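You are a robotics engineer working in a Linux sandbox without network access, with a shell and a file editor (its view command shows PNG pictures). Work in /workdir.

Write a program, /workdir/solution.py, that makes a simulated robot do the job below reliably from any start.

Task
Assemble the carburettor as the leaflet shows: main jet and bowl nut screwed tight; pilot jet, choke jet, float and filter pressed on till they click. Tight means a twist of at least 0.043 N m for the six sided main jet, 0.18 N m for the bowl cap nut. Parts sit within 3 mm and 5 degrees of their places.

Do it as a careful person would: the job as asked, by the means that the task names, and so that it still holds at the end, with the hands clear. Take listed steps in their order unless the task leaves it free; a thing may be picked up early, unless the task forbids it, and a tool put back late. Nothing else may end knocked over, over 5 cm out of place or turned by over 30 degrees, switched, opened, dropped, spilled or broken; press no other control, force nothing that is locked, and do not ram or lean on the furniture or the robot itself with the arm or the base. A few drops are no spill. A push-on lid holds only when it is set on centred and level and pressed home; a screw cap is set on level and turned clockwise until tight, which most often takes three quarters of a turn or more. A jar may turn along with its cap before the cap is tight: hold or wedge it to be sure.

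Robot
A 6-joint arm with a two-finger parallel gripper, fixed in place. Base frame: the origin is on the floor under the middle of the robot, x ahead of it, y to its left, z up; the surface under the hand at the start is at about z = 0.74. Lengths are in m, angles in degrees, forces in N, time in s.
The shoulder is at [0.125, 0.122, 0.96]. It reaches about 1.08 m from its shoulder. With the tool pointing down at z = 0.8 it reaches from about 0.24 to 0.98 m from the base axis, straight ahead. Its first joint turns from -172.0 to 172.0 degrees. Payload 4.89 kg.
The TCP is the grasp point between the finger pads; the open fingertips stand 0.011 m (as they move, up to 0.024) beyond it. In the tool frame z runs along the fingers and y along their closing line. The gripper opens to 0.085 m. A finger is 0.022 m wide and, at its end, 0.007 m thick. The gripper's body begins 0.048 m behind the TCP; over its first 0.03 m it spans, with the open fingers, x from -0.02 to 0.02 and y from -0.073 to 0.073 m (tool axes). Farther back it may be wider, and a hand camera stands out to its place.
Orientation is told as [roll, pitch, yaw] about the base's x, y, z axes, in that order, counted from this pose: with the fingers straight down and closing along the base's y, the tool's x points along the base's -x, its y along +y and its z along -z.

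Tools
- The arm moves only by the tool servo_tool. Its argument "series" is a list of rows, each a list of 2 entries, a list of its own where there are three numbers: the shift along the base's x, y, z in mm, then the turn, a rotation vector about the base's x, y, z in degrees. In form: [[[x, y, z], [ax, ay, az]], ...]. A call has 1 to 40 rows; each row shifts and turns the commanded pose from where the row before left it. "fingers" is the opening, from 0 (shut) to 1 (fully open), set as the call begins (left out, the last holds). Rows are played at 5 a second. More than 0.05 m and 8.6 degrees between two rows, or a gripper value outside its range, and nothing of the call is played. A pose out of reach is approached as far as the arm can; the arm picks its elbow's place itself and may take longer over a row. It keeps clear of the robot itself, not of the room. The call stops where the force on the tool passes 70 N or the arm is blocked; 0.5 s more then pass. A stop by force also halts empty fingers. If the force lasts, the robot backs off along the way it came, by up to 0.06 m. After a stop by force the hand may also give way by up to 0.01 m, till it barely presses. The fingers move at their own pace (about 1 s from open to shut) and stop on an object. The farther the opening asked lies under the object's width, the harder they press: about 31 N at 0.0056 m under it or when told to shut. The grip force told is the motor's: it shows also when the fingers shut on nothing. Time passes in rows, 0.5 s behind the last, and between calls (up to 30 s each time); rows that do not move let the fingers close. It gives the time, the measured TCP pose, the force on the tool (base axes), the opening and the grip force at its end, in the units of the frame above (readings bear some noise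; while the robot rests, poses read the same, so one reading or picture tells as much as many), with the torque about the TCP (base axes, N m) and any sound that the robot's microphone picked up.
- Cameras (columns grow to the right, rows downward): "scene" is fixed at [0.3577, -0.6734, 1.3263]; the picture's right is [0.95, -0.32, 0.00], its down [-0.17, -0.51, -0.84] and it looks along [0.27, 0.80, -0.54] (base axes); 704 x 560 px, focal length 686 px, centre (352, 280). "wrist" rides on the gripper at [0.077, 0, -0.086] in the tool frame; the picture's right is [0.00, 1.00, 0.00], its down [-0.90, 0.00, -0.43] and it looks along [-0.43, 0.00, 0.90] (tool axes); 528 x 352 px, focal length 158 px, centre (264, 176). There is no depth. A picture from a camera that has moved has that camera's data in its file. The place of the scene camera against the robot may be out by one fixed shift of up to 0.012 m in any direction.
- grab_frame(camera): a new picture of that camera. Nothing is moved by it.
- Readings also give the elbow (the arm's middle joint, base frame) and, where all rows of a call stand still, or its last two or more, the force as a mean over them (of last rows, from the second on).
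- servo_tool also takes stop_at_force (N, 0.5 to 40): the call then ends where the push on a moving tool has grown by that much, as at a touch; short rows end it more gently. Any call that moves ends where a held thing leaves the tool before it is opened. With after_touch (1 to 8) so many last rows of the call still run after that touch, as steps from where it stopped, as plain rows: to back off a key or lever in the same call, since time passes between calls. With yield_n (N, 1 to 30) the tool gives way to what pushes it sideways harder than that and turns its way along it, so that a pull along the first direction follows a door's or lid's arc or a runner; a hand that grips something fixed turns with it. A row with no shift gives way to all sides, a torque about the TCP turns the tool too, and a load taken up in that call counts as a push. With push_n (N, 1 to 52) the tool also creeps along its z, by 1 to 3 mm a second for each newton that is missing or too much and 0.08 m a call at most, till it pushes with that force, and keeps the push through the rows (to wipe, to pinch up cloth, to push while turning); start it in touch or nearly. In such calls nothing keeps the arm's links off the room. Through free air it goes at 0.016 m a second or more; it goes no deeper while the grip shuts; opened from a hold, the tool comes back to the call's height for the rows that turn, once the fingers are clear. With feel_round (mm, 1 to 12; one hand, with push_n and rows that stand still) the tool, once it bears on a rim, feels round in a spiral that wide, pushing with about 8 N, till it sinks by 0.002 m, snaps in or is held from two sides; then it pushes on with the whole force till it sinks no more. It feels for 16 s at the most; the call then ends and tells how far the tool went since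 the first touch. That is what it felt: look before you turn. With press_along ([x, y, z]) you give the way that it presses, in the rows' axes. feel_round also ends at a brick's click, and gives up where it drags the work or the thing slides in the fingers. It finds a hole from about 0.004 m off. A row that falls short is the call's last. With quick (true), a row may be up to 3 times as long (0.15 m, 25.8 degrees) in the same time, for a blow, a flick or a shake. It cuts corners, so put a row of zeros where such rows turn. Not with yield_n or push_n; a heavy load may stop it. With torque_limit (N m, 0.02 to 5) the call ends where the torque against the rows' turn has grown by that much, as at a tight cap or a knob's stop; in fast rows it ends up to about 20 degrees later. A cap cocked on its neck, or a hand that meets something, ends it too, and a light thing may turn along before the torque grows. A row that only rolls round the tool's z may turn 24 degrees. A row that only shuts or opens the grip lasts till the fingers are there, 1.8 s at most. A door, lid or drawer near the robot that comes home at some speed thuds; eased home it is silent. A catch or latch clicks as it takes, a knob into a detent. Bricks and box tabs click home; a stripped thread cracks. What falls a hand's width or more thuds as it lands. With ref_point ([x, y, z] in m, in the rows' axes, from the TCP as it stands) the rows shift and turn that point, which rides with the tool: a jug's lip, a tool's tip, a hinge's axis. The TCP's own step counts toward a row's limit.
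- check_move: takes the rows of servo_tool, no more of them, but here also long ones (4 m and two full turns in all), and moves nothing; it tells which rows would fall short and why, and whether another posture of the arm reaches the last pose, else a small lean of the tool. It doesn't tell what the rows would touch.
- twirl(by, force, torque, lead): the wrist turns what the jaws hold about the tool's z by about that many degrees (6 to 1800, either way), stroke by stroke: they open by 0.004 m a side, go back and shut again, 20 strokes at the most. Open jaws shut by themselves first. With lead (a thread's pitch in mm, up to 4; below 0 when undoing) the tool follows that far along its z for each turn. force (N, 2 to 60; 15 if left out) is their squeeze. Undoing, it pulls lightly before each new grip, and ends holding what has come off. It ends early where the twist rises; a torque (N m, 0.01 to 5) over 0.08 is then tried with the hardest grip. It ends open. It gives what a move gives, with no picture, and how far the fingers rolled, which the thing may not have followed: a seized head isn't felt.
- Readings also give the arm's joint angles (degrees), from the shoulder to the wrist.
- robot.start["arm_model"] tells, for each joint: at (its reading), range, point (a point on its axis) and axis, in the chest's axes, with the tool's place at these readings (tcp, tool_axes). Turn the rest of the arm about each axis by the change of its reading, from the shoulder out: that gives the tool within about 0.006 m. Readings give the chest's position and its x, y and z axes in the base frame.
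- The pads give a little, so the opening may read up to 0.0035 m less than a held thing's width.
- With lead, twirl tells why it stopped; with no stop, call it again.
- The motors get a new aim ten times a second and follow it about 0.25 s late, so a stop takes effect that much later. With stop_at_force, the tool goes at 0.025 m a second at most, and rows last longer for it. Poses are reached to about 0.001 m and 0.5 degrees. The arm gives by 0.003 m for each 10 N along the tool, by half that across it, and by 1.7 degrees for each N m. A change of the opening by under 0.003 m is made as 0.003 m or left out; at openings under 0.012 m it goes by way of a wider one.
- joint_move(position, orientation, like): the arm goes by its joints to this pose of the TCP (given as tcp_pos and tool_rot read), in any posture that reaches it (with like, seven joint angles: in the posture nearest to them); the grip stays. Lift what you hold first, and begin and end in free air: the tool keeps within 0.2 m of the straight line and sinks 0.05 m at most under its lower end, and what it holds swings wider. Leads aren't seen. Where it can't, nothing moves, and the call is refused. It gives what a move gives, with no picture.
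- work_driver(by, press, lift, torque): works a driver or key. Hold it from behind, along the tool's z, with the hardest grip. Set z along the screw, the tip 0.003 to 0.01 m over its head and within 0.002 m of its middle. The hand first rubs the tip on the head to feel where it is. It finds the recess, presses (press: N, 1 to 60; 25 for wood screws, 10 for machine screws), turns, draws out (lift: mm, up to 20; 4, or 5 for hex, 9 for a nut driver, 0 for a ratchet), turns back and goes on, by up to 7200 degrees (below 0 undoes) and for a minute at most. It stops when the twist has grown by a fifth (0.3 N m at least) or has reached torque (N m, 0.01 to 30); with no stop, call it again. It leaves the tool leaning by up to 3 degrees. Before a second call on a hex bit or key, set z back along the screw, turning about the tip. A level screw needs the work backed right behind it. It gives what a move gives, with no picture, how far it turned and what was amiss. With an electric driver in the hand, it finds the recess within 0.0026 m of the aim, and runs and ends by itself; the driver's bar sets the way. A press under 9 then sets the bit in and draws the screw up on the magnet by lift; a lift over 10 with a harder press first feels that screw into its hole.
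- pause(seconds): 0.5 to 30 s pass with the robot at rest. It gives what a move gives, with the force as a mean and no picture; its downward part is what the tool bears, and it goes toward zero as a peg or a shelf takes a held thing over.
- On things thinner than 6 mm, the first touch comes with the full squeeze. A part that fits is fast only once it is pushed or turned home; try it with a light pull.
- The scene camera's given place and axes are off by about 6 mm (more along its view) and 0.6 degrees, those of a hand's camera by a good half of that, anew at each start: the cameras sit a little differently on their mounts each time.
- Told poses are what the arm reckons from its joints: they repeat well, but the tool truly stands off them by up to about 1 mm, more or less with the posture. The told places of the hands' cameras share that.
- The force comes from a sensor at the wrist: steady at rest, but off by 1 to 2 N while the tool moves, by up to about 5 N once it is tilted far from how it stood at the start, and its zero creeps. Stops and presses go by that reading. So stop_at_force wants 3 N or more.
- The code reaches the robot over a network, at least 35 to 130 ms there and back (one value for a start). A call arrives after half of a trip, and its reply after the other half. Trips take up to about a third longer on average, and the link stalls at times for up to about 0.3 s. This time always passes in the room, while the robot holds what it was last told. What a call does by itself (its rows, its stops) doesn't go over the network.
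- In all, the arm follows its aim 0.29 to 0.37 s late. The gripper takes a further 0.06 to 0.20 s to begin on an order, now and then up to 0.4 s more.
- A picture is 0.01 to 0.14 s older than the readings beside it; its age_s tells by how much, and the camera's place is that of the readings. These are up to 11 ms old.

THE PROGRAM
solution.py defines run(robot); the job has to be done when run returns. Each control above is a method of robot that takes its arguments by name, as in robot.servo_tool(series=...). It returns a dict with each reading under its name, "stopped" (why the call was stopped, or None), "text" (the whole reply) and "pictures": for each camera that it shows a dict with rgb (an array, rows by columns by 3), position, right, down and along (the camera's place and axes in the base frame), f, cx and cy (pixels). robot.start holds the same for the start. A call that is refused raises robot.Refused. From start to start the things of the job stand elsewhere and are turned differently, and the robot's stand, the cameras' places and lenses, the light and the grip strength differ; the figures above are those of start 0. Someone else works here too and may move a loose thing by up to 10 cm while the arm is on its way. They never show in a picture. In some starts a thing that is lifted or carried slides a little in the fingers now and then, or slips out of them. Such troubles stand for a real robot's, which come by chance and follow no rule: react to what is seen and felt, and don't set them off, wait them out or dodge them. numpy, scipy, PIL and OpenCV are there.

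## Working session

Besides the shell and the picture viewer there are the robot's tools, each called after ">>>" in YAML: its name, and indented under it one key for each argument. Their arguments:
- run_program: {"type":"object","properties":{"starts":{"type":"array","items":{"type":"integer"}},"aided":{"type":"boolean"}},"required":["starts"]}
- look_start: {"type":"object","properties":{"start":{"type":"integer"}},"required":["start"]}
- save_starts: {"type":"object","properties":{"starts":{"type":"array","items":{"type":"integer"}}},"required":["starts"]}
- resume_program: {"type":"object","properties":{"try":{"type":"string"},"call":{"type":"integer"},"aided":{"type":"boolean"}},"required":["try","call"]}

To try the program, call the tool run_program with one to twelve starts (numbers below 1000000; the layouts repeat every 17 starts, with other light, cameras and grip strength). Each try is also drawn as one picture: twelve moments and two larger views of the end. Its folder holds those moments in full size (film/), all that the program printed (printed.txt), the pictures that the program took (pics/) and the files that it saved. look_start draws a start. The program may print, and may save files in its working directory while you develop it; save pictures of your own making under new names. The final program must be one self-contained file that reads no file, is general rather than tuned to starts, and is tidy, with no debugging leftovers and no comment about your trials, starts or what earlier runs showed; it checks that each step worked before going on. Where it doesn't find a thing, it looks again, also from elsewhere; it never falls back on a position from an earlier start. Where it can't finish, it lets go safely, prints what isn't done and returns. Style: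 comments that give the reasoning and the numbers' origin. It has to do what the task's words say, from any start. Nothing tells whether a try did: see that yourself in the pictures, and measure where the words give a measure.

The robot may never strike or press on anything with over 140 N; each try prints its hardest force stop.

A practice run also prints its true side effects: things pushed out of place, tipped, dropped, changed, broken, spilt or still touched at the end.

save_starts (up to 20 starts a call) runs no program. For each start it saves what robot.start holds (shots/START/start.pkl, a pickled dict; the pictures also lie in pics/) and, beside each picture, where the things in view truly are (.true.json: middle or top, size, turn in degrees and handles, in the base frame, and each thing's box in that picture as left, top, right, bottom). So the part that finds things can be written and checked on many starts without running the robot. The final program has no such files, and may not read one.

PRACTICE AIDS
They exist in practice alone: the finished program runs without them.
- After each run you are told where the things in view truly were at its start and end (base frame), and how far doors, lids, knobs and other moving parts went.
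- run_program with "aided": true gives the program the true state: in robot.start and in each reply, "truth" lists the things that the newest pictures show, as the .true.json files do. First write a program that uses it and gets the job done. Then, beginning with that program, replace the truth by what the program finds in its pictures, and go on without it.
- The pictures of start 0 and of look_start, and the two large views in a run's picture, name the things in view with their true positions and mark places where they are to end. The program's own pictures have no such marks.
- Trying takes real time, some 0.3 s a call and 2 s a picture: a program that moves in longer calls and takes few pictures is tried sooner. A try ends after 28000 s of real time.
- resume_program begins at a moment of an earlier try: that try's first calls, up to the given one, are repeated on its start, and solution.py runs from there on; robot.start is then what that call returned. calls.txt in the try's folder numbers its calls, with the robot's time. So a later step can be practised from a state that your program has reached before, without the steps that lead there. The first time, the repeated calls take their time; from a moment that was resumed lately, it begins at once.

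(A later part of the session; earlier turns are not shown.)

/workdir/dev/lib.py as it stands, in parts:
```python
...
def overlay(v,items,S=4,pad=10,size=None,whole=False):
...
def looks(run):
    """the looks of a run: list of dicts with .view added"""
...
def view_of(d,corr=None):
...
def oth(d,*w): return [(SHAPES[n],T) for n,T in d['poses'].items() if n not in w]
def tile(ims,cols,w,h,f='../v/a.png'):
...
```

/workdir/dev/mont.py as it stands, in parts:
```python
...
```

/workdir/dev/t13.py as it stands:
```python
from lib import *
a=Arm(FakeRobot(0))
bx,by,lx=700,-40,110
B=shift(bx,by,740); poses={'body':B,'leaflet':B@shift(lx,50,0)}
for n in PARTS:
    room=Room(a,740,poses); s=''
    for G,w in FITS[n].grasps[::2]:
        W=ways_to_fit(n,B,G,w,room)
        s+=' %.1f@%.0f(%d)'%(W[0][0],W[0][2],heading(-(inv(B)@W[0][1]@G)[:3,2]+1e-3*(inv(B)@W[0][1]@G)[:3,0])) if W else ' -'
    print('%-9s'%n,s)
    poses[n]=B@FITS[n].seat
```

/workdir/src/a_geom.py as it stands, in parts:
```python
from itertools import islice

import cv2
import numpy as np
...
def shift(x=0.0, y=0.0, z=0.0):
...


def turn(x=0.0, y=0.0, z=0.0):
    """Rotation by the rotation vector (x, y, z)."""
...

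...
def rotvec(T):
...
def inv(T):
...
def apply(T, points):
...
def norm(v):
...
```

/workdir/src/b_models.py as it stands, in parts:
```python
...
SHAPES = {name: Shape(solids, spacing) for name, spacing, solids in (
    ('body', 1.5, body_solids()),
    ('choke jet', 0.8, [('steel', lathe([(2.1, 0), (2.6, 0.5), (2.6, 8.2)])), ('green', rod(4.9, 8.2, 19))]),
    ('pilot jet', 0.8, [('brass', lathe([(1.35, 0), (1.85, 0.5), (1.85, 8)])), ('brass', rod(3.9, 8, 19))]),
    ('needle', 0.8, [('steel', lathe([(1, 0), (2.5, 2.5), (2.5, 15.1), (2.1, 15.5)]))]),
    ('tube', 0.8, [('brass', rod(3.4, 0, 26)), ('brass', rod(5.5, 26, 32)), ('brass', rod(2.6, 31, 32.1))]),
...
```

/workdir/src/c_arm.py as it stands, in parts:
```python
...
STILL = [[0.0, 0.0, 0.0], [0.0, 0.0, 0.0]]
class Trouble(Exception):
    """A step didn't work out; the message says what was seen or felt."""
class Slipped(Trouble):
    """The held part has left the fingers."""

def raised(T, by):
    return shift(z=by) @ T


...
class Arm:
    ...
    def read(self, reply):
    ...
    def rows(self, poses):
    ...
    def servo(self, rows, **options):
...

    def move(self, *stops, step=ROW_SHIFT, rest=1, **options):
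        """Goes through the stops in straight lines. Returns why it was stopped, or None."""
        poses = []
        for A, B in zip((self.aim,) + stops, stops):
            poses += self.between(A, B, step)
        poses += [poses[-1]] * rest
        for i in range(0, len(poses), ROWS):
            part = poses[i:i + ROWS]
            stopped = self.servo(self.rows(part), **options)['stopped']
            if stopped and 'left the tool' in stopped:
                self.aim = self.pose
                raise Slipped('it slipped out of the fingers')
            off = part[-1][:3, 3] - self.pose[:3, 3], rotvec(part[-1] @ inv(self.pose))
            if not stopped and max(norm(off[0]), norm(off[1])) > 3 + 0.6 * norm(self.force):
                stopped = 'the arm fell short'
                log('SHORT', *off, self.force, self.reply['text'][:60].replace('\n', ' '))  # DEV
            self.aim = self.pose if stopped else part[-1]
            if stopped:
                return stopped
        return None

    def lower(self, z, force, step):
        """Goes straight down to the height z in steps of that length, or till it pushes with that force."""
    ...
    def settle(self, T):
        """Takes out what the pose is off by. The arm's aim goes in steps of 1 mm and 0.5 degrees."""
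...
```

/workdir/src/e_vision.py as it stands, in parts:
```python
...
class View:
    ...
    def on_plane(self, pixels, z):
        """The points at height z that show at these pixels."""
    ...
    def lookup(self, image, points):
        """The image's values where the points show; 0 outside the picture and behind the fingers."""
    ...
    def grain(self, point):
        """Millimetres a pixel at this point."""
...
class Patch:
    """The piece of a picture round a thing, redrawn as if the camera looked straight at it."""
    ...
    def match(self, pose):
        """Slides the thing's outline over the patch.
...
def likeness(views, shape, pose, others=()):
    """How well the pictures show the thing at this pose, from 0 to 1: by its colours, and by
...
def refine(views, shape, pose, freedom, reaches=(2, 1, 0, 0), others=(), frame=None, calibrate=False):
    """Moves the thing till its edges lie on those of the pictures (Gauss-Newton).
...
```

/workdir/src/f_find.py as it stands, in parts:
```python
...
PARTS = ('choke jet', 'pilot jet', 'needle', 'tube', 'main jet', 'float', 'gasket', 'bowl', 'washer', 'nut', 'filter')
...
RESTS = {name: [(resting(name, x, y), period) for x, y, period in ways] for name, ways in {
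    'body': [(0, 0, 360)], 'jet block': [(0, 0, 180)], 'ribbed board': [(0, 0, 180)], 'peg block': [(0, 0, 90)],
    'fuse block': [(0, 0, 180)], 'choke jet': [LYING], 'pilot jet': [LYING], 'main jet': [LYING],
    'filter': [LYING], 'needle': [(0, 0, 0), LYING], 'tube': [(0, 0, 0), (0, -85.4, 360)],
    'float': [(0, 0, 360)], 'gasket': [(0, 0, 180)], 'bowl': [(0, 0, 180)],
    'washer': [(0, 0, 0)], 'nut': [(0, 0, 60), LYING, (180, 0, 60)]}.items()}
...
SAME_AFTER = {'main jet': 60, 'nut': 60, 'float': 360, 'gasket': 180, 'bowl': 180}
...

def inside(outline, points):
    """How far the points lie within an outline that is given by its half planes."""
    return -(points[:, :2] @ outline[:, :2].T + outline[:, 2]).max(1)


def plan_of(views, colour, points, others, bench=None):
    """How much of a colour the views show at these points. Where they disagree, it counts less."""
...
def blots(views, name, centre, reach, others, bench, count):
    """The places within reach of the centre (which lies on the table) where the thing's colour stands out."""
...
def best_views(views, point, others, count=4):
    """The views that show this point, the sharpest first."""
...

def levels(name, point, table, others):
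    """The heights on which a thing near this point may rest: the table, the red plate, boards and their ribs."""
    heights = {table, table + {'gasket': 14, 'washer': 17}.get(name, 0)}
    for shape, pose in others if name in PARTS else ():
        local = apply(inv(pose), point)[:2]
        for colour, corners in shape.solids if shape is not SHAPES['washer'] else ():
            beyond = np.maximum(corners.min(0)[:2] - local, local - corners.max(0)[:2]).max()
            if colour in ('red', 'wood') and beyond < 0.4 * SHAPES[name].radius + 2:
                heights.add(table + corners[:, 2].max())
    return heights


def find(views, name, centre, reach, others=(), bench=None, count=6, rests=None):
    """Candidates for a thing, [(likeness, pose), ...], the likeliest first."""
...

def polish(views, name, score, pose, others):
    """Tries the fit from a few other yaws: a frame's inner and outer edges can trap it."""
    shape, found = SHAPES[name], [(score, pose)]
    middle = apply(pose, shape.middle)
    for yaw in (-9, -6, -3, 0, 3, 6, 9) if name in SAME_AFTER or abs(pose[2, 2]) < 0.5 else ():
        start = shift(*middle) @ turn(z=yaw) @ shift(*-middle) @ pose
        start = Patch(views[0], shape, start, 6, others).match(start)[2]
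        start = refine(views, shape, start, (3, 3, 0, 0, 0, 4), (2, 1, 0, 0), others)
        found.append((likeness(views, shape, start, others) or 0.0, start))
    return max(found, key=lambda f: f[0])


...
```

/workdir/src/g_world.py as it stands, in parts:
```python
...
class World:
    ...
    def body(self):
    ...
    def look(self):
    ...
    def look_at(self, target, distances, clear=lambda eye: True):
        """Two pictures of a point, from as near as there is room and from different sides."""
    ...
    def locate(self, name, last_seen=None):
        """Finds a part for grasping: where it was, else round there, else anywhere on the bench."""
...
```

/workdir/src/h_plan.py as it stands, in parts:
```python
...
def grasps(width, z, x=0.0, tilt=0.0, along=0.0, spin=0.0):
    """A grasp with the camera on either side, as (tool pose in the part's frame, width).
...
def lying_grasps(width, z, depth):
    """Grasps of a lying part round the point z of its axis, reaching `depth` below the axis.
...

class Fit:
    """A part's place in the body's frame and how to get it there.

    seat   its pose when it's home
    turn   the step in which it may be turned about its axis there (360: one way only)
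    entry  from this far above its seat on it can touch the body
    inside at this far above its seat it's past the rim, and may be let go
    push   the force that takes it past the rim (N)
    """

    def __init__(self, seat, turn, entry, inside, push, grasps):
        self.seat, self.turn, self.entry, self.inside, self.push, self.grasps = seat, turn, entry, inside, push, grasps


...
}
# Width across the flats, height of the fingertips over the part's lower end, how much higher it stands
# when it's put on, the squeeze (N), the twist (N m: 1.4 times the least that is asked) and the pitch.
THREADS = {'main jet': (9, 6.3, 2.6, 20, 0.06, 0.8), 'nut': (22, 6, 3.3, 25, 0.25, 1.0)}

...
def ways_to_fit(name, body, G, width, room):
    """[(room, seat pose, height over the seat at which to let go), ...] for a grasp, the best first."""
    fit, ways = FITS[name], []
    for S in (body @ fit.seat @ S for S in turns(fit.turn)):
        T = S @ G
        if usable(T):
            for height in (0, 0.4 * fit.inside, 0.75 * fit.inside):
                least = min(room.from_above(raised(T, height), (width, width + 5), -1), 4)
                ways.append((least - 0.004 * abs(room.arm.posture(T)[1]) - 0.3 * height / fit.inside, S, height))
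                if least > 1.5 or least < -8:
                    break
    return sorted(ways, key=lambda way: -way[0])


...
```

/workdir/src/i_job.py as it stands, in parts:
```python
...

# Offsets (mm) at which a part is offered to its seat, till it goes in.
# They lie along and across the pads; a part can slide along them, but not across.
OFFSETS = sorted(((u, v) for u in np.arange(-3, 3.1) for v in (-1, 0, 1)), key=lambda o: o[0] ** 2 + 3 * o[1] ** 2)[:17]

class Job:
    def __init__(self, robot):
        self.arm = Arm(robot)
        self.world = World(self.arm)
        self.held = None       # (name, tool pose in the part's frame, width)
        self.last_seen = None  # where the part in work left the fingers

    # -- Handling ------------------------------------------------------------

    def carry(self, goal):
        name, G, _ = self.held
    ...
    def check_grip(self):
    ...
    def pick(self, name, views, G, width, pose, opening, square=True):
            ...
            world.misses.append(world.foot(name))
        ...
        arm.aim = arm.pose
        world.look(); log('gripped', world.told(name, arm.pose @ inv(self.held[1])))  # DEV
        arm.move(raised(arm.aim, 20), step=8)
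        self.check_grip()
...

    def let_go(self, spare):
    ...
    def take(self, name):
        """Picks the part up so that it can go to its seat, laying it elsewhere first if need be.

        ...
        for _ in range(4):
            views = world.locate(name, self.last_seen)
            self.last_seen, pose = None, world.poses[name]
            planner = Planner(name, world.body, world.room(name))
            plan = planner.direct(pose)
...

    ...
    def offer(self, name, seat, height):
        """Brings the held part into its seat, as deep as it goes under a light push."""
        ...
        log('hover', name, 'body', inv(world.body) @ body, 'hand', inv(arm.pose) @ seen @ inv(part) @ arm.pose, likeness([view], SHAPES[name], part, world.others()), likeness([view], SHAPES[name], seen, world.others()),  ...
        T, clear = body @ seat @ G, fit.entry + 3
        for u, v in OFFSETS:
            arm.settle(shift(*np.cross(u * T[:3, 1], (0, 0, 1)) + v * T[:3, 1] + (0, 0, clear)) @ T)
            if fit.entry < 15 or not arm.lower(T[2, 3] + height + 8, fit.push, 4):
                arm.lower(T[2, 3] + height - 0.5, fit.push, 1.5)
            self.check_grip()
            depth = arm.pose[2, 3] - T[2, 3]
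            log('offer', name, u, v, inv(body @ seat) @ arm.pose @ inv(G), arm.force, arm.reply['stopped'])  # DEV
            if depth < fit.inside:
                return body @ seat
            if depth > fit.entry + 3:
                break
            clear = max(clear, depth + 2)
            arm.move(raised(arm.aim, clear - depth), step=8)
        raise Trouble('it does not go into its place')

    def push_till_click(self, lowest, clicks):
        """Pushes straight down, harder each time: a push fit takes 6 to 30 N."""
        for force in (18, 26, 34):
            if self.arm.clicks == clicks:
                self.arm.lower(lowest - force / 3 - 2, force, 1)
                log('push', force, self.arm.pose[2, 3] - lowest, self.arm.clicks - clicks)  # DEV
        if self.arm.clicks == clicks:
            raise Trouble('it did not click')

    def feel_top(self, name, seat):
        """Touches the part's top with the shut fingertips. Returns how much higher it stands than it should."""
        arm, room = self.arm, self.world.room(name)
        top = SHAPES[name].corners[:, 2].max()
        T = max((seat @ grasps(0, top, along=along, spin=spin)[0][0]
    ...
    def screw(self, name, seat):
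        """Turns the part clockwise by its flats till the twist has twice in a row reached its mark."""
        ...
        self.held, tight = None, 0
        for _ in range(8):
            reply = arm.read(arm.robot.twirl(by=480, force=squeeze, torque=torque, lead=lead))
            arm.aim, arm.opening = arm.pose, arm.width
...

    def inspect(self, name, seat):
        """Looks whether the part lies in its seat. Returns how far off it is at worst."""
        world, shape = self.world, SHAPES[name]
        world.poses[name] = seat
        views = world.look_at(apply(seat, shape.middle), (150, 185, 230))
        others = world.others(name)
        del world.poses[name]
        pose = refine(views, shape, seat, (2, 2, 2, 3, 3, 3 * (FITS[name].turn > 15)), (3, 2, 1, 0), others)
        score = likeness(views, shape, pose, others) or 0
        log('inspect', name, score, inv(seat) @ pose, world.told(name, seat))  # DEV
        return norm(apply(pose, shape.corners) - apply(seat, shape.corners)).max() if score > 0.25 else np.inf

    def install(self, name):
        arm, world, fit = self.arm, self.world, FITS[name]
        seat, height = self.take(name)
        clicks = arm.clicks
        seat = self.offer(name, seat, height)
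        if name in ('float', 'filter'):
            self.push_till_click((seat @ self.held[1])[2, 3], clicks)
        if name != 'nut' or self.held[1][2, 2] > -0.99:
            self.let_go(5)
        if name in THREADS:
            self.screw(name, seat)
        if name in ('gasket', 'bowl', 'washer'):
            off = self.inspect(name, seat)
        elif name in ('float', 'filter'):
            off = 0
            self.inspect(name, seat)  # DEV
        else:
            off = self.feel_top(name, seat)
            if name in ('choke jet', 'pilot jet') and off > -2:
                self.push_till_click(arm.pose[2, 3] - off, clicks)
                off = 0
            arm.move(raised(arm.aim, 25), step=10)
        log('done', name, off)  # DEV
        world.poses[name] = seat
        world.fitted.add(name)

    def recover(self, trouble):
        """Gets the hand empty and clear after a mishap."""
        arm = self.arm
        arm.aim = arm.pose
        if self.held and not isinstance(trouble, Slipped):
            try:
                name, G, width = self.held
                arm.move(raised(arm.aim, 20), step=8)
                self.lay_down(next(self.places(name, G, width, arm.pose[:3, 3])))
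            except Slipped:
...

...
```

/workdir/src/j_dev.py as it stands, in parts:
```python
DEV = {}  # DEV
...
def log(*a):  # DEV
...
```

>>> run_program:
  starts: [0,5,13]
  aided: true

```text
start 0: the program ran to its end; ended at 1035 s after 442 calls; force stops 0; side effects: none; picture: runs/031_start0/film.png
truly, at the start (base frame, m): float needle middle [0.62, -0.171, 0.748], turned 69.0 degrees; emulsion tube middle [0.758, -0.099, 0.756], turned -44.0 degrees; bowl gasket middle [0.638, -0.254, 0.755], turned -113.0 degrees; drilled float bowl middle [0.547, -0.055, 0.756], turned 2.0 degrees; fibre washer middle [0.637, 0.098, 0.758], turned -92.0 degrees; pilot jet middle [0.654, -0.159, 0.744], turned -40.0 degrees; choke jet middle [0.608, -0.018, 0.745], turned -142.0 degrees; six sided main jet middle [0.716, 0.134, 0.744], turned -11.0 degrees; twin float middle [0.74, 0.241, 0.749], turned 53.0 degrees; bowl cap nut middle [0.725, -0.173, 0.751], turned -139.0 degrees; fuel filter middle [0.623, -0.069, 0.751], turned -137.0 degrees; ribbed board middle [0.638, -0.254, 0.747], turned -113.0 degrees; jet block middle [0.614, 0.144, 0.748], turned -92.0 degrees; peg block middle [0.74, -0.31, 0.748], turned -90.0 degrees
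truly, at the end (base frame, m): emulsion tube middle [0.623, -0.039, 0.744], turned 85.0 degrees; bowl gasket middle [0.7, -0.04, 0.821], turned -90.0 degrees; drilled float bowl middle [0.7, -0.039, 0.837], turned 90.0 degrees; fibre washer middle [0.7, -0.04, 0.854], turned -106.0 degrees; bowl cap nut middle [0.7, -0.04, 0.866], turned -151.0 degrees; fuel filter middle [0.726, -0.09, 0.84], turned -48.0 degrees; carburettor leaflet middle [0.904, 0.051, 0.873], turned -91.0 degrees; ribbed board middle [0.638, -0.254, 0.747], turned -113.0 degrees; peg block middle [0.74, -0.31, 0.748], turned -90.0 degrees; jet block middle [0.614, 0.144, 0.748], turned -92.0 degrees
choke jet: the hand met something on its way
The carburettor is assembled.

start 5: the program ran to its end; ended at 837 s after 371 calls; force stops 0; side effects: none; picture: runs/031_start5/film.png
truly, at the start (base frame, m): emulsion tube middle [0.729, 0.017, 0.756], turned 70.0 degrees; bowl gasket middle [0.541, -0.14, 0.755], turned -99.0 degrees; drilled float bowl middle [0.73, -0.211, 0.756], turned 101.0 degrees; fibre washer middle [0.608, 0.151, 0.758], turned -84.0 degrees; pilot jet middle [0.496, 0.044, 0.744], turned 86.0 degrees; choke jet middle [0.527, 0.017, 0.745], turned -107.0 degrees; six sided main jet middle [0.571, 0.269, 0.744], turned -148.0 degrees; twin float middle [0.753, 0.198, 0.749], turned -84.0 degrees; bowl cap nut middle [0.5, -0.279, 0.751], turned 23.0 degrees; fuel filter middle [0.621, -0.299, 0.751], turned 125.0 degrees; ribbed board middle [0.541, -0.14, 0.747], turned -99.0 degrees; peg block middle [0.673, -0.341, 0.748], turned -86.0 degrees
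truly, at the end (base frame, m): bowl gasket middle [0.65, -0.04, 0.821], turned -90.0 degrees; drilled float bowl middle [0.65, -0.04, 0.837], turned 90.0 degrees; bowl cap nut middle [0.65, -0.04, 0.866], turned 29.0 degrees; fuel filter middle [0.676, -0.09, 0.84], turned -105.0 degrees; ribbed board middle [0.541, -0.14, 0.747], turned -99.0 degrees; carburettor leaflet middle [0.919, 0.007, 0.873], turned -87.0 degrees; peg block middle [0.673, -0.341, 0.748], turned -86.0 degrees; jet block middle [0.578, 0.193, 0.748], turned -84.0 degrees; fifteen amp fuse middle [0.657, -0.44, 0.759], turned -90.0 degrees; ten amp fuse middle [0.603, -0.44, 0.759], turned -90.0 degrees; twenty amp fuse middle [0.657, -0.47, 0.759], turned -90.0 degrees; thirty amp fuse middle [0.603, -0.47, 0.759], turned -90.0 degrees
The carburettor is assembled.

start 13: the program ran to its end; ended at 1179 s after 502 calls; force stops 0; side effects: none; picture: runs/031_start13/film.png
truly, at the start (base frame, m): emulsion tube middle [0.688, -0.072, 0.756], turned -28.0 degrees; bowl gasket middle [0.349, -0.375, 0.755], turned -145.0 degrees; drilled float bowl middle [0.452, -0.264, 0.756], turned 30.0 degrees; fibre washer middle [0.572, -0.238, 0.758], turned -142.0 degrees; pilot jet middle [0.693, -0.302, 0.744], turned 70.0 degrees; choke jet middle [0.652, -0.318, 0.745], turned -122.0 degrees; six sided main jet middle [0.49, -0.357, 0.75], turned 135.0 degrees; twin float middle [0.778, -0.296, 0.749], turned -136.0 degrees; bowl cap nut middle [0.341, -0.531, 0.751], turned -49.0 degrees; fuel filter middle [0.491, -0.464, 0.751], turned 150.0 degrees; jet block middle [0.592, -0.191, 0.748], turned -142.0 degrees
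truly, at the end (base frame, m): bowl gasket middle [0.538, -0.381, 0.821], turned -135.0 degrees; drilled float bowl middle [0.537, -0.382, 0.837], turned 45.0 degrees; bowl cap nut middle [0.537, -0.382, 0.866], turned -59.0 degrees; fuel filter middle [0.52, -0.436, 0.84], turned 175.0 degrees; carburettor leaflet middle [0.674, -0.591, 0.873], turned -137.0 degrees; ribbed board middle [0.349, -0.375, 0.747], turned -145.0 degrees; peg block middle [0.375, -0.601, 0.748], turned -135.0 degrees; jet block middle [0.592, -0.191, 0.748], turned -142.0 degrees; fifteen amp fuse middle [0.26, -0.67, 0.759], turned -135.0 degrees; ten amp fuse middle [0.221, -0.631, 0.759], turned -135.0 degrees; twenty amp fuse middle [0.238, -0.691, 0.759], turned -135.0 degrees; thirty amp fuse middle [0.2, -0.653, 0.759], turned -135.0 degrees
main jet: the hand has no room to take it
main jet: the hand met something on its way
main jet: the hand met something on its way
The carburettor is assembled.
```

```bash
cd /workdir; cat > dev/lg.sh <<'EOF'
#!/bin/bash
# lg.sh run regex : compact log
grep -E "$2" /workdir/runs/$1/log.txt | sed -E 's/ the force on the tool/ F/; s/the twist at the wrist rose.*/TQ/; s/body <([^|]*)\|[^>]*>/b\1/; s/np.float64//; s/^ +//; s/-0\.0([,>| ])/0\1/g; s/([<,| ])0\.0([,>| ])/\10\2/g' | cut -c1-${3:-130}
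EOF
chmod +x dev/lg.sh; dev/lg.sh 031_start0 '' | awk '/see choke/&&!a{a=1;p=1} /TROUBLE choke/{print;p=0} /see tube/{p=1} /see main/{p=0} p'; dev/lg.sh 031_start0 'done|inspect|twirl nut|offer (was|nut|fil|flo)|push'; echo == 13;  dev/lg.sh 031_start13 '' | awk '/see main/{p=1} /twirl main/{p=0} p' | grep -vE 'gripped|lifted|felt'
```

```text
78 p17   see choke jet [0.7, 0.53, 0.44]
78 p17 plan choke jet <600.8,-24.2,745.6|-104.2,-37.8,-104.2> None
78 p17 detour <569.9,-160.1,745.6|0,-90.0,0>
109 p17 SHORT -1.4,2.9,-0.9 -0.2,-0.2,0.1 0,-0.4,-0.1 time: 109.0 tcp_pos: [0.6058, -0.0242, 0.8065] tool_rot: [-0
109 p17 TROUBLE choke jet the hand met something on its way
345 p42   see tube [0.68, 0.22, 0.22, 0.14]
345 p42 plan tube <758.1,-98.7,740.7|0,0,0.1> ((4.5), 0)
353 p43 last look tube 0.76 TRUE -0.1,-0.3,-0.7 tilt 0
362 p43 at part <0,-0.1,-0.1|-0.3,-0.2,0.1> None
363 p43 grip tube 10.50 30.30
363 p44 gripped TRUE -0.3,-0.4,-0.7 tilt 0
364 p45 lifted TRUE -0.2,-0.4,-0.3 tilt 0
368 p46 hover tube b0.1,0.2,0 hand <-0.2,0,0.1|0,-0.9,0> 0.57 0.59 TRUE 0.3,-0.3,-0.2 tilt 0
373 p46 offer tube 0.00 0 <0.7,-0.2,24.8|0.3,-0.2,-0.2> -0.2,-0.8,0  F
376 p46 offer tube -1.00 0 <-0.8,-0.5,25.8|-0.2,-0.1,-0.2> 0.1,-0.6,-0.5  F
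382 p46 offer tube 1.00 0 <0.2,0,25.5|0.3,0.3,-0.2> 0,-1.0,-0.4  F
385 p46 offer tube 0.00 -1 <0.6,-1.5,25.4|-0.2,-0.1,0.3> 0,-0.5,-0.3  F
389 p46 offer tube 0.00 1 <0.2,0.9,25.2|0.3,-0.2,-0.2> 0.3,-0.6,-0.8  F
394 p46 offer tube -2.00 0 <-2.2,-0.1,25.3|-0.2,0.4,0.3> 0.1,-1.0,-0.8  F
399 p46 offer tube -1.00 -1 <-1.2,-0.7,25.3|-0.1,-0.2,-0.2> 0.1,-0.7,0  F
403 p46 offer tube -1.00 1 <-1.5,1.2,23.9|-0.1,0.4,0.4> 0.1,-0.6,-0.8  F
411 p46 offer tube 1.00 -1 <0.6,-1.3,6.6|-0.1,0,-0.1> -2.5,0.1,3.9 None
422 p46 feel tube -3.75 None
424 p46 done tube -3.75
223 p28 push 18 -0.26 1
225 p28 done choke jet 0
281 p34 push 18 -0.29 1
283 p34 done pilot jet 0
331 p40 done needle 0.14
424 p46 done tube -3.75
587 p52 done main jet 0.21
619 p58 offer float 0.00 0 <0.2,0.5,1.5|0.1,0.2,-0.3> 0.5,-1.4,0.7  F
622 p58 push 18 -0.59 1
630 p60 inspect float 0.42 <0.3,0.1,0.1|-1.4,-0.1,-0.4> TRUE -0.3,-0.6,-0.2 tilt 0
630 p60 done float 0
686 p68 inspect gasket 0.50 <0,-0.4,0.1|-0.7,-0.2,-0.1> TRUE -0.5,-0.3,-0.2 tilt 0
686 p68 done gasket 0.66
731 p76 inspect bowl 0.60 <0.1,0.5,-0.1|0,-0.5,0.1> TRUE -0.1,0.6,-0.8 tilt 0
731 p76 done bowl 0.64
767 p82 offer washer 0.00 0 <-0.1,-0.1,3.8|0.1,0,0.1> -1.3,-1.3,2.5 None
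774 p84 inspect washer 0.82 <0.2,0.1,-0.8|-1.0,-1.9,0> TRUE 0.1,-0.3,-0.3 tilt 0
774 p84 done washer 1.25
802 p90 offer nut 0.00 0 <-0.3,-0.2,3.4|0.2,0.1,-0.2> 0.6,-1.0,-0.4  F
833 p90 twirl nut -0.2,-0.2,2.5 480.00 None
872 p90 twirl nut -0.3,-0.2,0.9 480.00 None
897 p90 twirl nut -0.3,-0.3,0.7 112.00 TQ
910 p90 twirl nut -0.3,-0.1,0.7 0.00 TQ
921 p90 done nut -0.64
1010 p101 offer filter 0.00 0 <-0.4,0.1,10.1|-0.2,0.2,-0.1> 0.4,-1.0,0.6  F
1017 p101 offer filter -1.00 0 <-0.6,-0.1,0.9|0.1,-0.1,-0.1> 0.9,-1.2,4.2 None
1020 p101 push 18 -0.39 1
1033 p103 inspect filter 0.62 <-1.1,-0.2,-0.1|-0.1,0.6,0> TRUE -0.6,0.6,-0.8 tilt 0
1033 p103 done filter 0
== 13
298 p41   see main jet []
305 p43   see main jet []
359 p57   see main jet [0.61, 0.6, 0.58, 0.57]
359 p57 plan main jet <488.8,-353.7,745.2|98.3,-44.6,98.3> None
359 p57 TROUBLE main jet the hand has no room to take it
384 p59   see main jet [0.59, 0.5, 0.48, 0.45]
384 p59 plan main jet <485.2,-352.8,751.2|101.1,-41.4,101.1> None
384 p59 detour <402.1,-467.4,745.2|0,-90.0,0>
407 p59 TROUBLE main jet the hand met something on its way
432 p61   see main jet []
476 p73 SHORT 2.9,-1.6,-1.2 0,0.2,0.3 -0.2,0.1,0.3 time: 476.5 tcp_pos: [0.4836, -0.3553, 0.8274] tool_rot: [0.
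476 p73 TROUBLE main jet the hand met something on its way
516 p83   see main jet [0.62, 0.51, 0.45, 0.45]
516 p83 plan main jet <485.7,-352.7,751.2|98.9,-44.0,98.9> None
516 p83 detour <402.1,-467.4,745.2|0,-90.0,0>
533 p84 last look main jet 0.64 TRUE 0.1,0.4,-1.2 tilt 90
540 p84 at part <-1.6,-0.1,2.4|0.2,0.2,0>  F
541 p84 grip main jet 9.20 43.60
560 p86 laid main jet 1.40
570 p88   see main jet [0.68, 0.56, 0.55]
570 p88 plan main jet <404.1,-469.3,745.2|11.5,-89.5,11.5> ((3.7), 0)
577 p89 last look main jet 0.72 TRUE 0,0.9,-1.2 tilt 90
585 p89 at part <0.3,-0.5,0.5|0.1,0.4,0>  F
587 p89 grip main jet 10.30 43.70
596 p92 hover main jet b0.5,0,-0.1 hand <0.3,0,-0.3|0,-4.7,0> 0.34 0.44 TRUE -0.2,0.3,0 tilt 1
600 p92 offer main jet 0.00 0 <-0.6,-0.1,3.8|-0.4,0.1,-0.2> 0.9,2.0,-0.6 None
```

```bash
cd /workdir/dev
cat > t21.py <<'EOF'
from lib import *
L=looks('031_start13'); P=L[84]['poses']['main jet']; ims=[]
print(inv(L[84]['poses']['body'])@apply(P,SHAPES['main jet'].middle).tolist().__add__([1]))
for p in (40,41,42,43,56,57,60,61):
    ims.append(overlay(view_of(L[p]),[(SHAPES['main jet'],P)],size=290,pad=40))
L=looks('031_start0')
for p in (44,46): d=L[p]; ims.append(overlay(view_of(d),[(SHAPES['tube'],d['hand'][0]@inv(d['held'][1]))],size=250,pad=12))
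for p in (38,40): d=L[p]; ims.append(overlay(view_of(d),[(SHAPES['needle'],d['hand'][0]@inv(d['held'][1]))],size=250,pad=12))
tile(ims,4,290,250)
EOF
python3 t21.py
```

```text
[-51.06 -15.69  10.46   1.  ]
```

View /workdir/v/a.png

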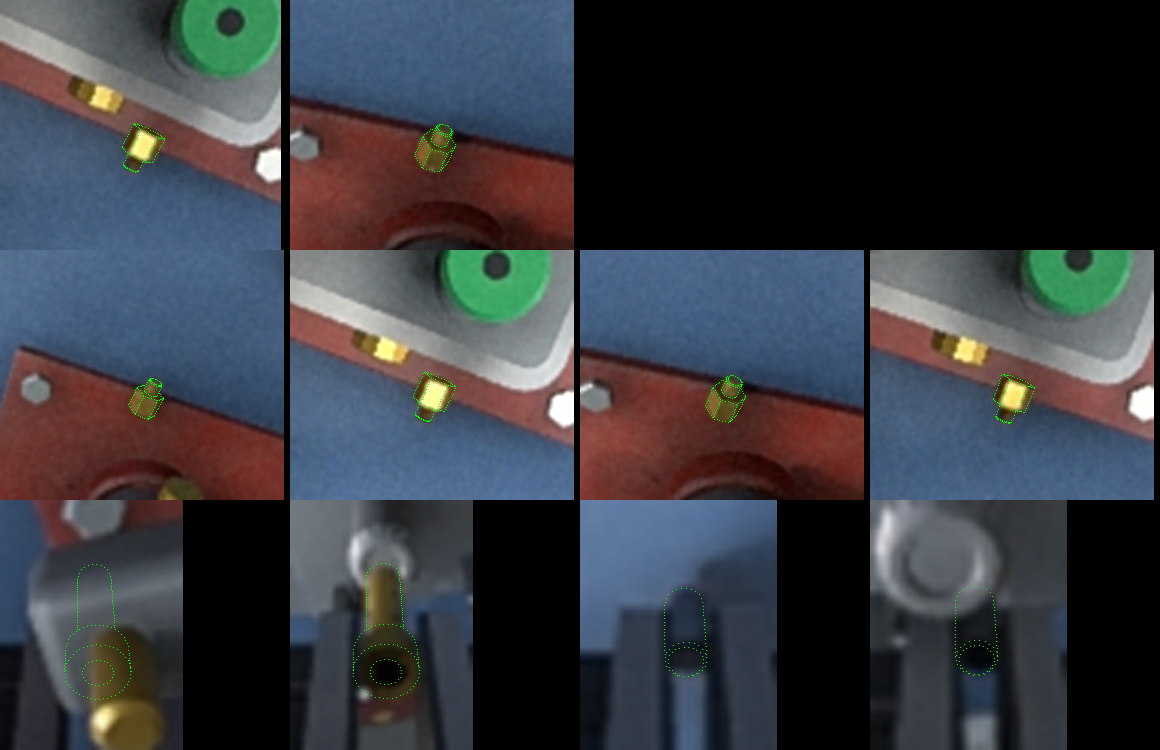

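```bash
cd /workdir/dev && grep survey ../runs/031_start13/log.txt | grep -o "'main jet': [^]]*]"; cat > t21.py <<'EOF'
from lib import *
L=looks('031_start13'); P=L[84]['poses']['main jet']; c=apply(P,SHAPES['main jet'].middle); print(c)
for ps in ((40,41),(60,61),(56,57)):
    d=L[ps[1]]; V=[view_of(L[p]) for p in ps]; o=oth(d,'main jet'); pt=np.r_[c[:2],d['poses']['body'][2,3]]
    b=blots(V,'main jet',pt,20,o,d['bench'],3); print('blots',b, [len(best_views(V,x,o)) for x in b], plan_of(V,'brass',c[None],o,d['bench']),[v.lookup(v.colours['brass'],c[None]) for v in V])
    print([(round(float(s),2),T[2,3].round(1)) for s,T in find(V,'main jet',pt,20,o,d['bench'],3)], [v.on_plane(v.centre[None],745)[0,:2] for v in V])
EOF
python3 t21.py
```

```text
'main jet': [490.0, -357.0]
[ 489.87 -357.42  751.18]
blots [[ 491.37 -358.92  745.72]] [0] [0.94] [array([255], dtype=uint8), array([255], dtype=uint8)]
[] [array([ 488.06, -359.86]), array([ 490.06, -356.9 ])]
blots [[ 491.37 -358.92  745.72]] [0] [0.93] [array([255], dtype=uint8), array([255], dtype=uint8)]
[] [array([ 491.14, -356.56]), array([ 486.64, -357.17])]
blots [[ 489.87 -357.42  745.72]] [2] [0.89] [array([255], dtype=uint8), array([255], dtype=uint8)]
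[(0.63, np.float64(751.2)), (0.53, np.float64(751.2)), (0.5, np.float64(745.2)), (0.49, np.float64(751.2)), (0.49, np.float64(745.2)), (0.44, np.float64(745.2))] [array([ 488.37, -358.8 ]), array([ 486.49, -361.05])]
```

```bash
cd /workdir && python3 - <<'EOF'
p='src/f_find.py'; s=open(p).read()
old=s[s.index("def levels("):s.index("def polish(")]
s=s.replace(old,'''def levels(name, point, table, others, margin):
    """The heights on which a thing within a margin of this point may rest: the table, the red
    plate, boards and their ribs."""
    tops = [(table, -np.inf)]
    for shape, pose in others if name in PARTS else ():
        local = apply(inv(pose), point)[:2]
        for colour, corners in shape.solids if shape is not SHAPES['washer'] else ():
            beyond = np.maximum(corners.min(0)[:2] - local, local - corners.max(0)[:2]).max()
            if colour in ('red', 'wood') and beyond < margin:
                tops.append((table + corners[:, 2].max(), beyond))
    lowest = max(top for top, beyond in tops if beyond < -margin)
    # The gasket and the washer are set out on ribs, which may not be known yet.
    return {top for top, _ in tops if top >= lowest} | {table + h for h in SET_OUT_AT.get(name, ())}


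def find(views, name, centre, reach, others=(), bench=None, count=6, rests=None):
    """Candidates for a thing, [(likeness, pose), ...], the likeliest first."""
    shape, table, found = SHAPES[name], centre[2], []
    for blot in blots(views, name, centre, reach, others, bench, count):
        for level in levels(name, blot, table, others, 0.4 * shape.radius + 5):
            near = best_views(views, np.r_[blot[:2], max(blot[2], level + 4)], others)
            for rest, period in RESTS[name][:rests] if near else ():
                poses = [shift(*blot[:2], level) @ turn(z=yaw) @ rest for yaw in np.arange(0, max(period, 1), 15)]
                patches = [Patch(view, shape, poses[0], 0.8 * shape.radius, others) for view in near[:2]]
                matches = [max((p.match(pose) for p in patches), key=lambda m: m[0] * m[1]) for pose in poses]
                scores = np.array([score * shown for score, shown, _ in matches])
                # The outline tells a hexagon's yaw badly, so its edges are tried from every start.
                peak = (scores >= np.roll(scores, 1)) & (scores >= np.roll(scores, -1)) | (period == 60)
                slack = round(np.clip(0.2 * shape.radius / near[0].grain(blot), 2, 6))
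                for k in np.argsort(-scores * peak)[:min(peak.sum(), 3)]:
                    pose = refine(near, shape, matches[k][2], (4, 4, 0, 0, 0, 10), (slack, 2, 1, 0), others)
                    if level in levels(name, apply(pose, shape.middle), table, others, 0.3 * shape.radius + 1):
                        found.append((likeness(near, shape, pose, others) or 0.0, pose))
    return sorted(found, key=lambda f: -f[0])


''')
s=s.replace("\n\n\ndef inside(","\nSET_OUT_AT = {'gasket': [14], 'washer': [17]}\n\n\ndef inside(")
open(p,'w').write(s)

p='src/c_arm.py'; s=open(p).read()
old=s[s.index("            stopped = self.servo(self.rows(part)"):s.index("            self.aim = self.pose if stopped")]
s=s.replace(old,'''            stopped = self.servo(self.rows(part), **options)['stopped']
            # After a long swing, the arm may need a moment more.
            if not stopped and self.lags(part[-1]):
                stopped = self.servo([STILL] * 5)['stopped'] or self.lags(part[-1]) and 'the arm fell short'
                log('LAG', inv(part[-1]) @ self.pose, self.force, stopped)  # DEV
            if stopped and 'left the tool' in stopped:
                self.aim = self.pose
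                raise Slipped('it slipped out of the fingers')
''')
s=s.replace('''    def move(self, *stops''','''    def lags(self, T):
        """Whether the tool is farther from T than the arm's give under its load explains."""
        off = max(norm((T - self.pose)[:3, 3]), norm(rotvec(T @ inv(self.pose))))
        return off > 2.5 + 0.6 * norm(self.force)

    def move(self, *stops''')
s+='''
    def point(self, T, tip):
        """Settles at T, then leans the tool by up to 1.5 degrees till the tip (a point in the tool's
        frame) stands over its place to 0.2 mm: finer than a shift can do."""
        self.settle(T)
        for _ in range(3):
            lever = self.pose[:3, :3] @ tip
            miss = (apply(T, tip) - apply(self.pose, tip)) * (1, 1, 0)
            lean = np.degrees(np.cross(lever * (0, 0, 1), miss)) / lever[2] ** 2
            if norm(miss) < 0.2 or norm(lean) < 0.3 or norm(rotvec(turn(*lean) @ self.pose @ inv(T))) > 1.5:
                break
            self.move(shift(*self.aim[:3, 3]) @ turn(*lean) @ shift(*-self.aim[:3, 3]) @ self.aim, rest=2)
'''
open(p,'w').write(s)

p='src/h_plan.py'; s=open(p).read()
old=s[s.index("class Fit:"):s.index("# Width across the flats")]
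s=s.replace(old,'''class Fit(NamedTuple):
    """A part's place in the body's frame and how to get it there. Heights count from the seat."""
    seat: np.ndarray  # its pose when it's home
    turn: int         # the step in which it may be turned about its axis there (360: one way only)
    entry: float      # from this height on it can touch the body
    inside: float     # at this height it's surely past the rim
    release: float    # the hand takes it at least this deep
    push: float       # the force that takes it past the rim (N)
    grasps: list


FITS = {
    'choke jet': Fit(shift(-21, -13, 84.5), 15, 8.5, 4.8, 3.2, 10, lying_grasps(9.8, 15, 4.4)),
    'pilot jet': Fit(shift(-21, 13, 84.5), 15, 8.2, 4.8, 3.2, 10, lying_grasps(7.8, 15, 3.4)),
    'needle': Fit(shift(16, 0, 83.3), 15, 8.7, 6.2, 4.7, 3.5,
                  grasps(5, 10, along=-5) + grasps(5, 10, along=-7.5) + lying_grasps(5, 12.5, 2.1)),
    'tube': Fit(shift(0, 0, 92.4), 15, 25.6, 14, 10, 3.5, grasps(11, 26) + lying_grasps(11, 29, 5)),
    'main jet': Fit(shift(0, 0, 120.1), 15, 4.7, 4.2, 2.6, 5, lying_grasps(10.3, 9.5, 4)),
    'float': Fit(shift(6.9, 0, 88.2) @ turn(z=-90), 360, 6, 2.4, 0, 6, grasps(46, 4, 1, spin=90)),
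    'gasket': Fit(shift(0, 0, 80) @ turn(z=90), 180, 4, 1.8, 1, 3,
                  grasps(68, -3) + grasps(60.2, -3, spin=90) + grasps(68, 0) + grasps(60.2, 0, spin=90)),
    'bowl': Fit(shift(0, 0, 81.5) @ turn(z=90), 180, 52, 1.2, 0, 8,
                grasps(58.2, 12, spin=90) + grasps(66.4, 12) + grasps(58.2, 20, spin=90) + grasps(66.4, 20)),
    'washer': Fit(shift(0, 0, 112.5), 15, 21, 4.6, 3.2, 3.5, grasps(24.2, -3) + grasps(24.2, 0)),
    'nut': Fit(shift(0, 0, 114), 15, 19, 5.5, 0, 6, grasps(22, 6, spin=90) + grasps(22, 12, spin=90)
               + grasps(25.4, 17, -9, 45, -11) + grasps(25.4, 6, -9, 135, 11)),
    'filter': Fit(shift(26.1, -50.5, 73.8), 15, 11.7, 5, 0, 10, lying_grasps(22, 29, 9.5)),
}
''')
s=s.replace("for height in (0, 0.4 * fit.inside, 0.75 * fit.inside):","for height in sorted({0, fit.release / 2, fit.release}):")
s=s.replace("'nut': (22, 6, 3.3, 25,","'nut': (22, 6, 3.8, 25,").replace("'main jet': (9, 6.3, 2.6,","'main jet': (9, 6.3, 2.4,")
open(p,'w').write(s)
p='src/a_geom.py'; s=open(p).read()
s=s.replace("from itertools import islice\n","from itertools import islice\nfrom typing import NamedTuple\n")
open(p,'w').write(s)

p='src/i_job.py'; s=open(p).read()
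s=s.replace("key=lambda o: o[0] ** 2 + 3 * o[1] ** 2)[:17]","key=lambda o: o[0] ** 2 + 3 * o[1] ** 2)[:11]")
s=s.replace("        self.last_seen = None  # where the part in work left the fingers\n","""        self.last_seen = None  # where the part in work left the fingers
        self.views = None      # pictures that have just shown where it is
        self.seated = None     # its seat, once it is let go there
        self.clicks = 0        # how many were heard before it was put in
""")
s=s.replace('''            views = world.locate(name, self.last_seen)
            self.last_seen, pose = None, world.poses[name]
''','''            views = self.views or world.locate(name, self.last_seen)
            self.views, self.last_seen, pose = None, None, world.poses[name]
''')
s=s.replace('''        world.look(); log('gripped', world.told(name, arm.pose @ inv(self.held[1])))  # DEV\n''','')
old=s[s.index("        T, clear = body @ seat @ G"):s.index("    def push_till_click(")]
s=s.replace(old,'''        T, clear = body @ seat @ G, fit.entry + 3
        for u, v in OFFSETS:
            aside = np.cross(u * T[:3, 1], (0, 0, 1)) + v * T[:3, 1]
            arm.point(shift(*aside + (0, 0, clear)) @ T, inv(G)[:3, 3])
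            log('aimed', inv(body @ seat) @ arm.pose @ inv(G))  # DEV
            arm.lower(T[2, 3] + height - 0.5, fit.push, 1.2)
            self.check_grip()
            depth = arm.pose[2, 3] - T[2, 3]
            log('offer', name, u, v, inv(body @ seat) @ arm.pose @ inv(G), arm.force, arm.reply['stopped'])  # DEV
            if depth < fit.inside:
                # After a push on the rim, a slim part may have swung aside in the fingers and passed outside.
                if (u, v) == (0, 0) or name not in SLIM or self.hemmed_in():
                    return body @ seat
                break
            if depth > fit.entry + 3:
                break
            clear = max(clear, depth + 2)
            arm.move(raised(arm.aim, clear - depth), step=8)
        raise Trouble('it does not go into its place')

    def hemmed_in(self):
        """Whether the held part meets a wall within 2.5 mm on both sides."""
        start = self.arm.aim
        walls = [self.arm.move(start @ shift(y=y), step=0.7, rest=2, stop_at_force=3) for y in (2.5, -2.5)]
        self.arm.move(start, rest=2)
        log('hemmed', *walls)  # DEV
        return all(walls)

''')
s=s.replace("# Offsets (mm) at which","SLIM = ('choke jet', 'pilot jet', 'needle', 'tube', 'filter')\n\n# Offsets (mm) at which")
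s=s.replace('''    def push_till_click(self, lowest, clicks):''','''    def push_till_click(self, lowest):''').replace("self.arm.clicks == clicks","self.arm.clicks == self.clicks").replace("self.arm.clicks - clicks","self.arm.clicks - self.clicks")
s=s.replace("        for _ in range(8):\n            reply = arm.read(arm.robot.twirl","        # Both threads are about three turns long.\n        for _ in range(5):\n            reply = arm.read(arm.robot.twirl")
old=s[s.index("    def inspect("):s.index("    def recover(")]
s=s.replace(old,'''    def inspect(self, name, seat):
        """Looks whether the part lies in its seat. If it lies askew, it is to be taken from there."""
        world, shape = self.world, SHAPES[name]
        world.poses[name] = seat
        views, others = world.look_at(apply(seat, shape.middle), (150, 185, 230)), world.others(name)
        del world.poses[name]
        poses = [refine(views, shape, raised(seat, z), (2, 2, 2, 4, 4, 3 * (name in SAME_AFTER)), (3, 2, 1, 0), others)
                 for z in (0, 2.5, 5)]
        score, pose = max(((likeness(views, shape, T, others) or 0, T) for T in poses), key=lambda f: f[0])
        off = norm(apply(pose, shape.corners) - apply(seat, shape.corners)).max()
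        log('inspect', name, score, inv(seat) @ pose, off, world.told(name, seat))  # DEV
        if score < 0.25:
            raise Missing('it is not seen in its place')
        if off > 2.3:
            world.poses[name], self.views = pose, views
            raise Missing('it lies askew')

    def secure(self, name, seat):
        """Presses or screws home a part that stands in its seat, and checks that it is there."""
        if name in ('gasket', 'bowl', 'washer'):
            return self.inspect(name, seat)
        if name in THREADS:
            self.screw(name, seat)
        off = self.feel_top(name, seat)
        if off < -2.5:
            raise Missing('it is not felt in its place')
        if name in ('choke jet', 'pilot jet'):
            self.push_till_click(self.arm.pose[2, 3] - off)
        elif off > 1.5:
            lowest = self.arm.pose[2, 3] - off
            self.arm.lower(lowest, 10, 1.2)
            raise Trouble(f'it stood {off:.1f} mm too high')
        self.arm.move(raised(self.arm.aim, 25), step=10)

    def install(self, name):
        if self.seated is None:
            seat, height = self.take(name)
            self.clicks = self.arm.clicks
            seat = self.offer(name, seat, height)
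            # These two would tip under a fingertip, so they are pushed home in the grasp.
            if name in ('float', 'filter'):
                self.push_till_click((seat @ self.held[1])[2, 3])
            if name != 'nut' or self.held[1][2, 2] > -0.99:
                self.let_go(5)
            self.seated = seat
        if name not in ('float', 'filter'):
            self.secure(name, self.seated)
        log('done', name)  # DEV
        self.world.poses[name] = self.seated
        self.world.fitted.add(name)

''')
s=s.replace('''        if self.held and not isinstance(trouble, Slipped):
            try:
                name, G, width = self.held
                arm.move(raised(arm.aim, 20), step=8)
''','''        if isinstance(trouble, Missing):
            self.seated, self.last_seen = None, self.world.body[:3, 3]
        if self.held and not isinstance(trouble, Slipped):
            try:
                name, G, width = self.held
                arm.move(raised(arm.aim, 20), step=8)
''')
s=s.replace("            self.last_seen = None\n            for attempt in range(5):","            self.views = self.last_seen = self.seated = None\n            for attempt in range(7):")
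open(p,'w').write(s)
p='src/c_arm.py'; s=open(p).read()
s=s.replace('''def raised(''','''class Missing(Trouble):
    """The part was let go at its seat, but isn't in it."""


def raised(''')
open(p,'w').write(s)
EOF
./build.sh src/[a-j]_*.py; cd dev; python3 t21.py | grep -v blots | cut -c1-150; python3 t13.py
```

```text
[ 489.87 -357.42  751.18]
[(0.66, np.float64(751.2)), (0.55, np.float64(751.2)), (0.52, np.float64(751.2))] [array([ 488.06, -359.86]), array([ 490.06, -356.9 ])]
[(0.67, np.float64(751.2)), (0.55, np.float64(751.2)), (0.51, np.float64(751.2))] [array([ 491.14, -356.56]), array([ 486.64, -357.17])]
[(0.63, np.float64(751.2)), (0.53, np.float64(751.2)), (0.5, np.float64(745.2)), (0.49, np.float64(751.2)), (0.49, np.float64(745.2)), (0.44, np.float
choke jet  0.7@3(-75) 1.2@3(-75) 0.3@3(-75) 1.6@3(-75) -0.5@2(-90)
pilot jet  1.5@3(75) 1.2@2(75) 0.6@3(75) 1.6@2(75) -0.3@3(59)
needle     -0.6@5(165) -0.7@5(180) -3.2@0(-59) -3.2@0(-59) -3.3@2(-59) -3.2@0(-59) -3.2@2(-59)
tube       3.9@5(165) 2.3@10(-30) 3.2@10(-15) 1.0@10(-45) 3.8@10(-14) 0.0@10(-90)
main jet   0.1@3(-30) 0.6@3(-15) -0.3@3(-45) 0.7@3(-14) -0.6@3(-59)
float      3.9@0(180)
gasket     0.6@0(89) 0.9@0(179) 0.9@1(89) 1.2@1(179)
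bowl       3.9@0(179) 3.7@0(89) 3.9@0(179) 3.7@0(89)
washer     -0.5@3(165) 2.5@3(165)
nut        4.0@0(165) 4.0@0(165) 2.0@0(-15) -
filter     3.9@0(-59) 3.9@0(-59) 3.9@0(-59) 3.9@0(-59) 3.9@0(-75)
```

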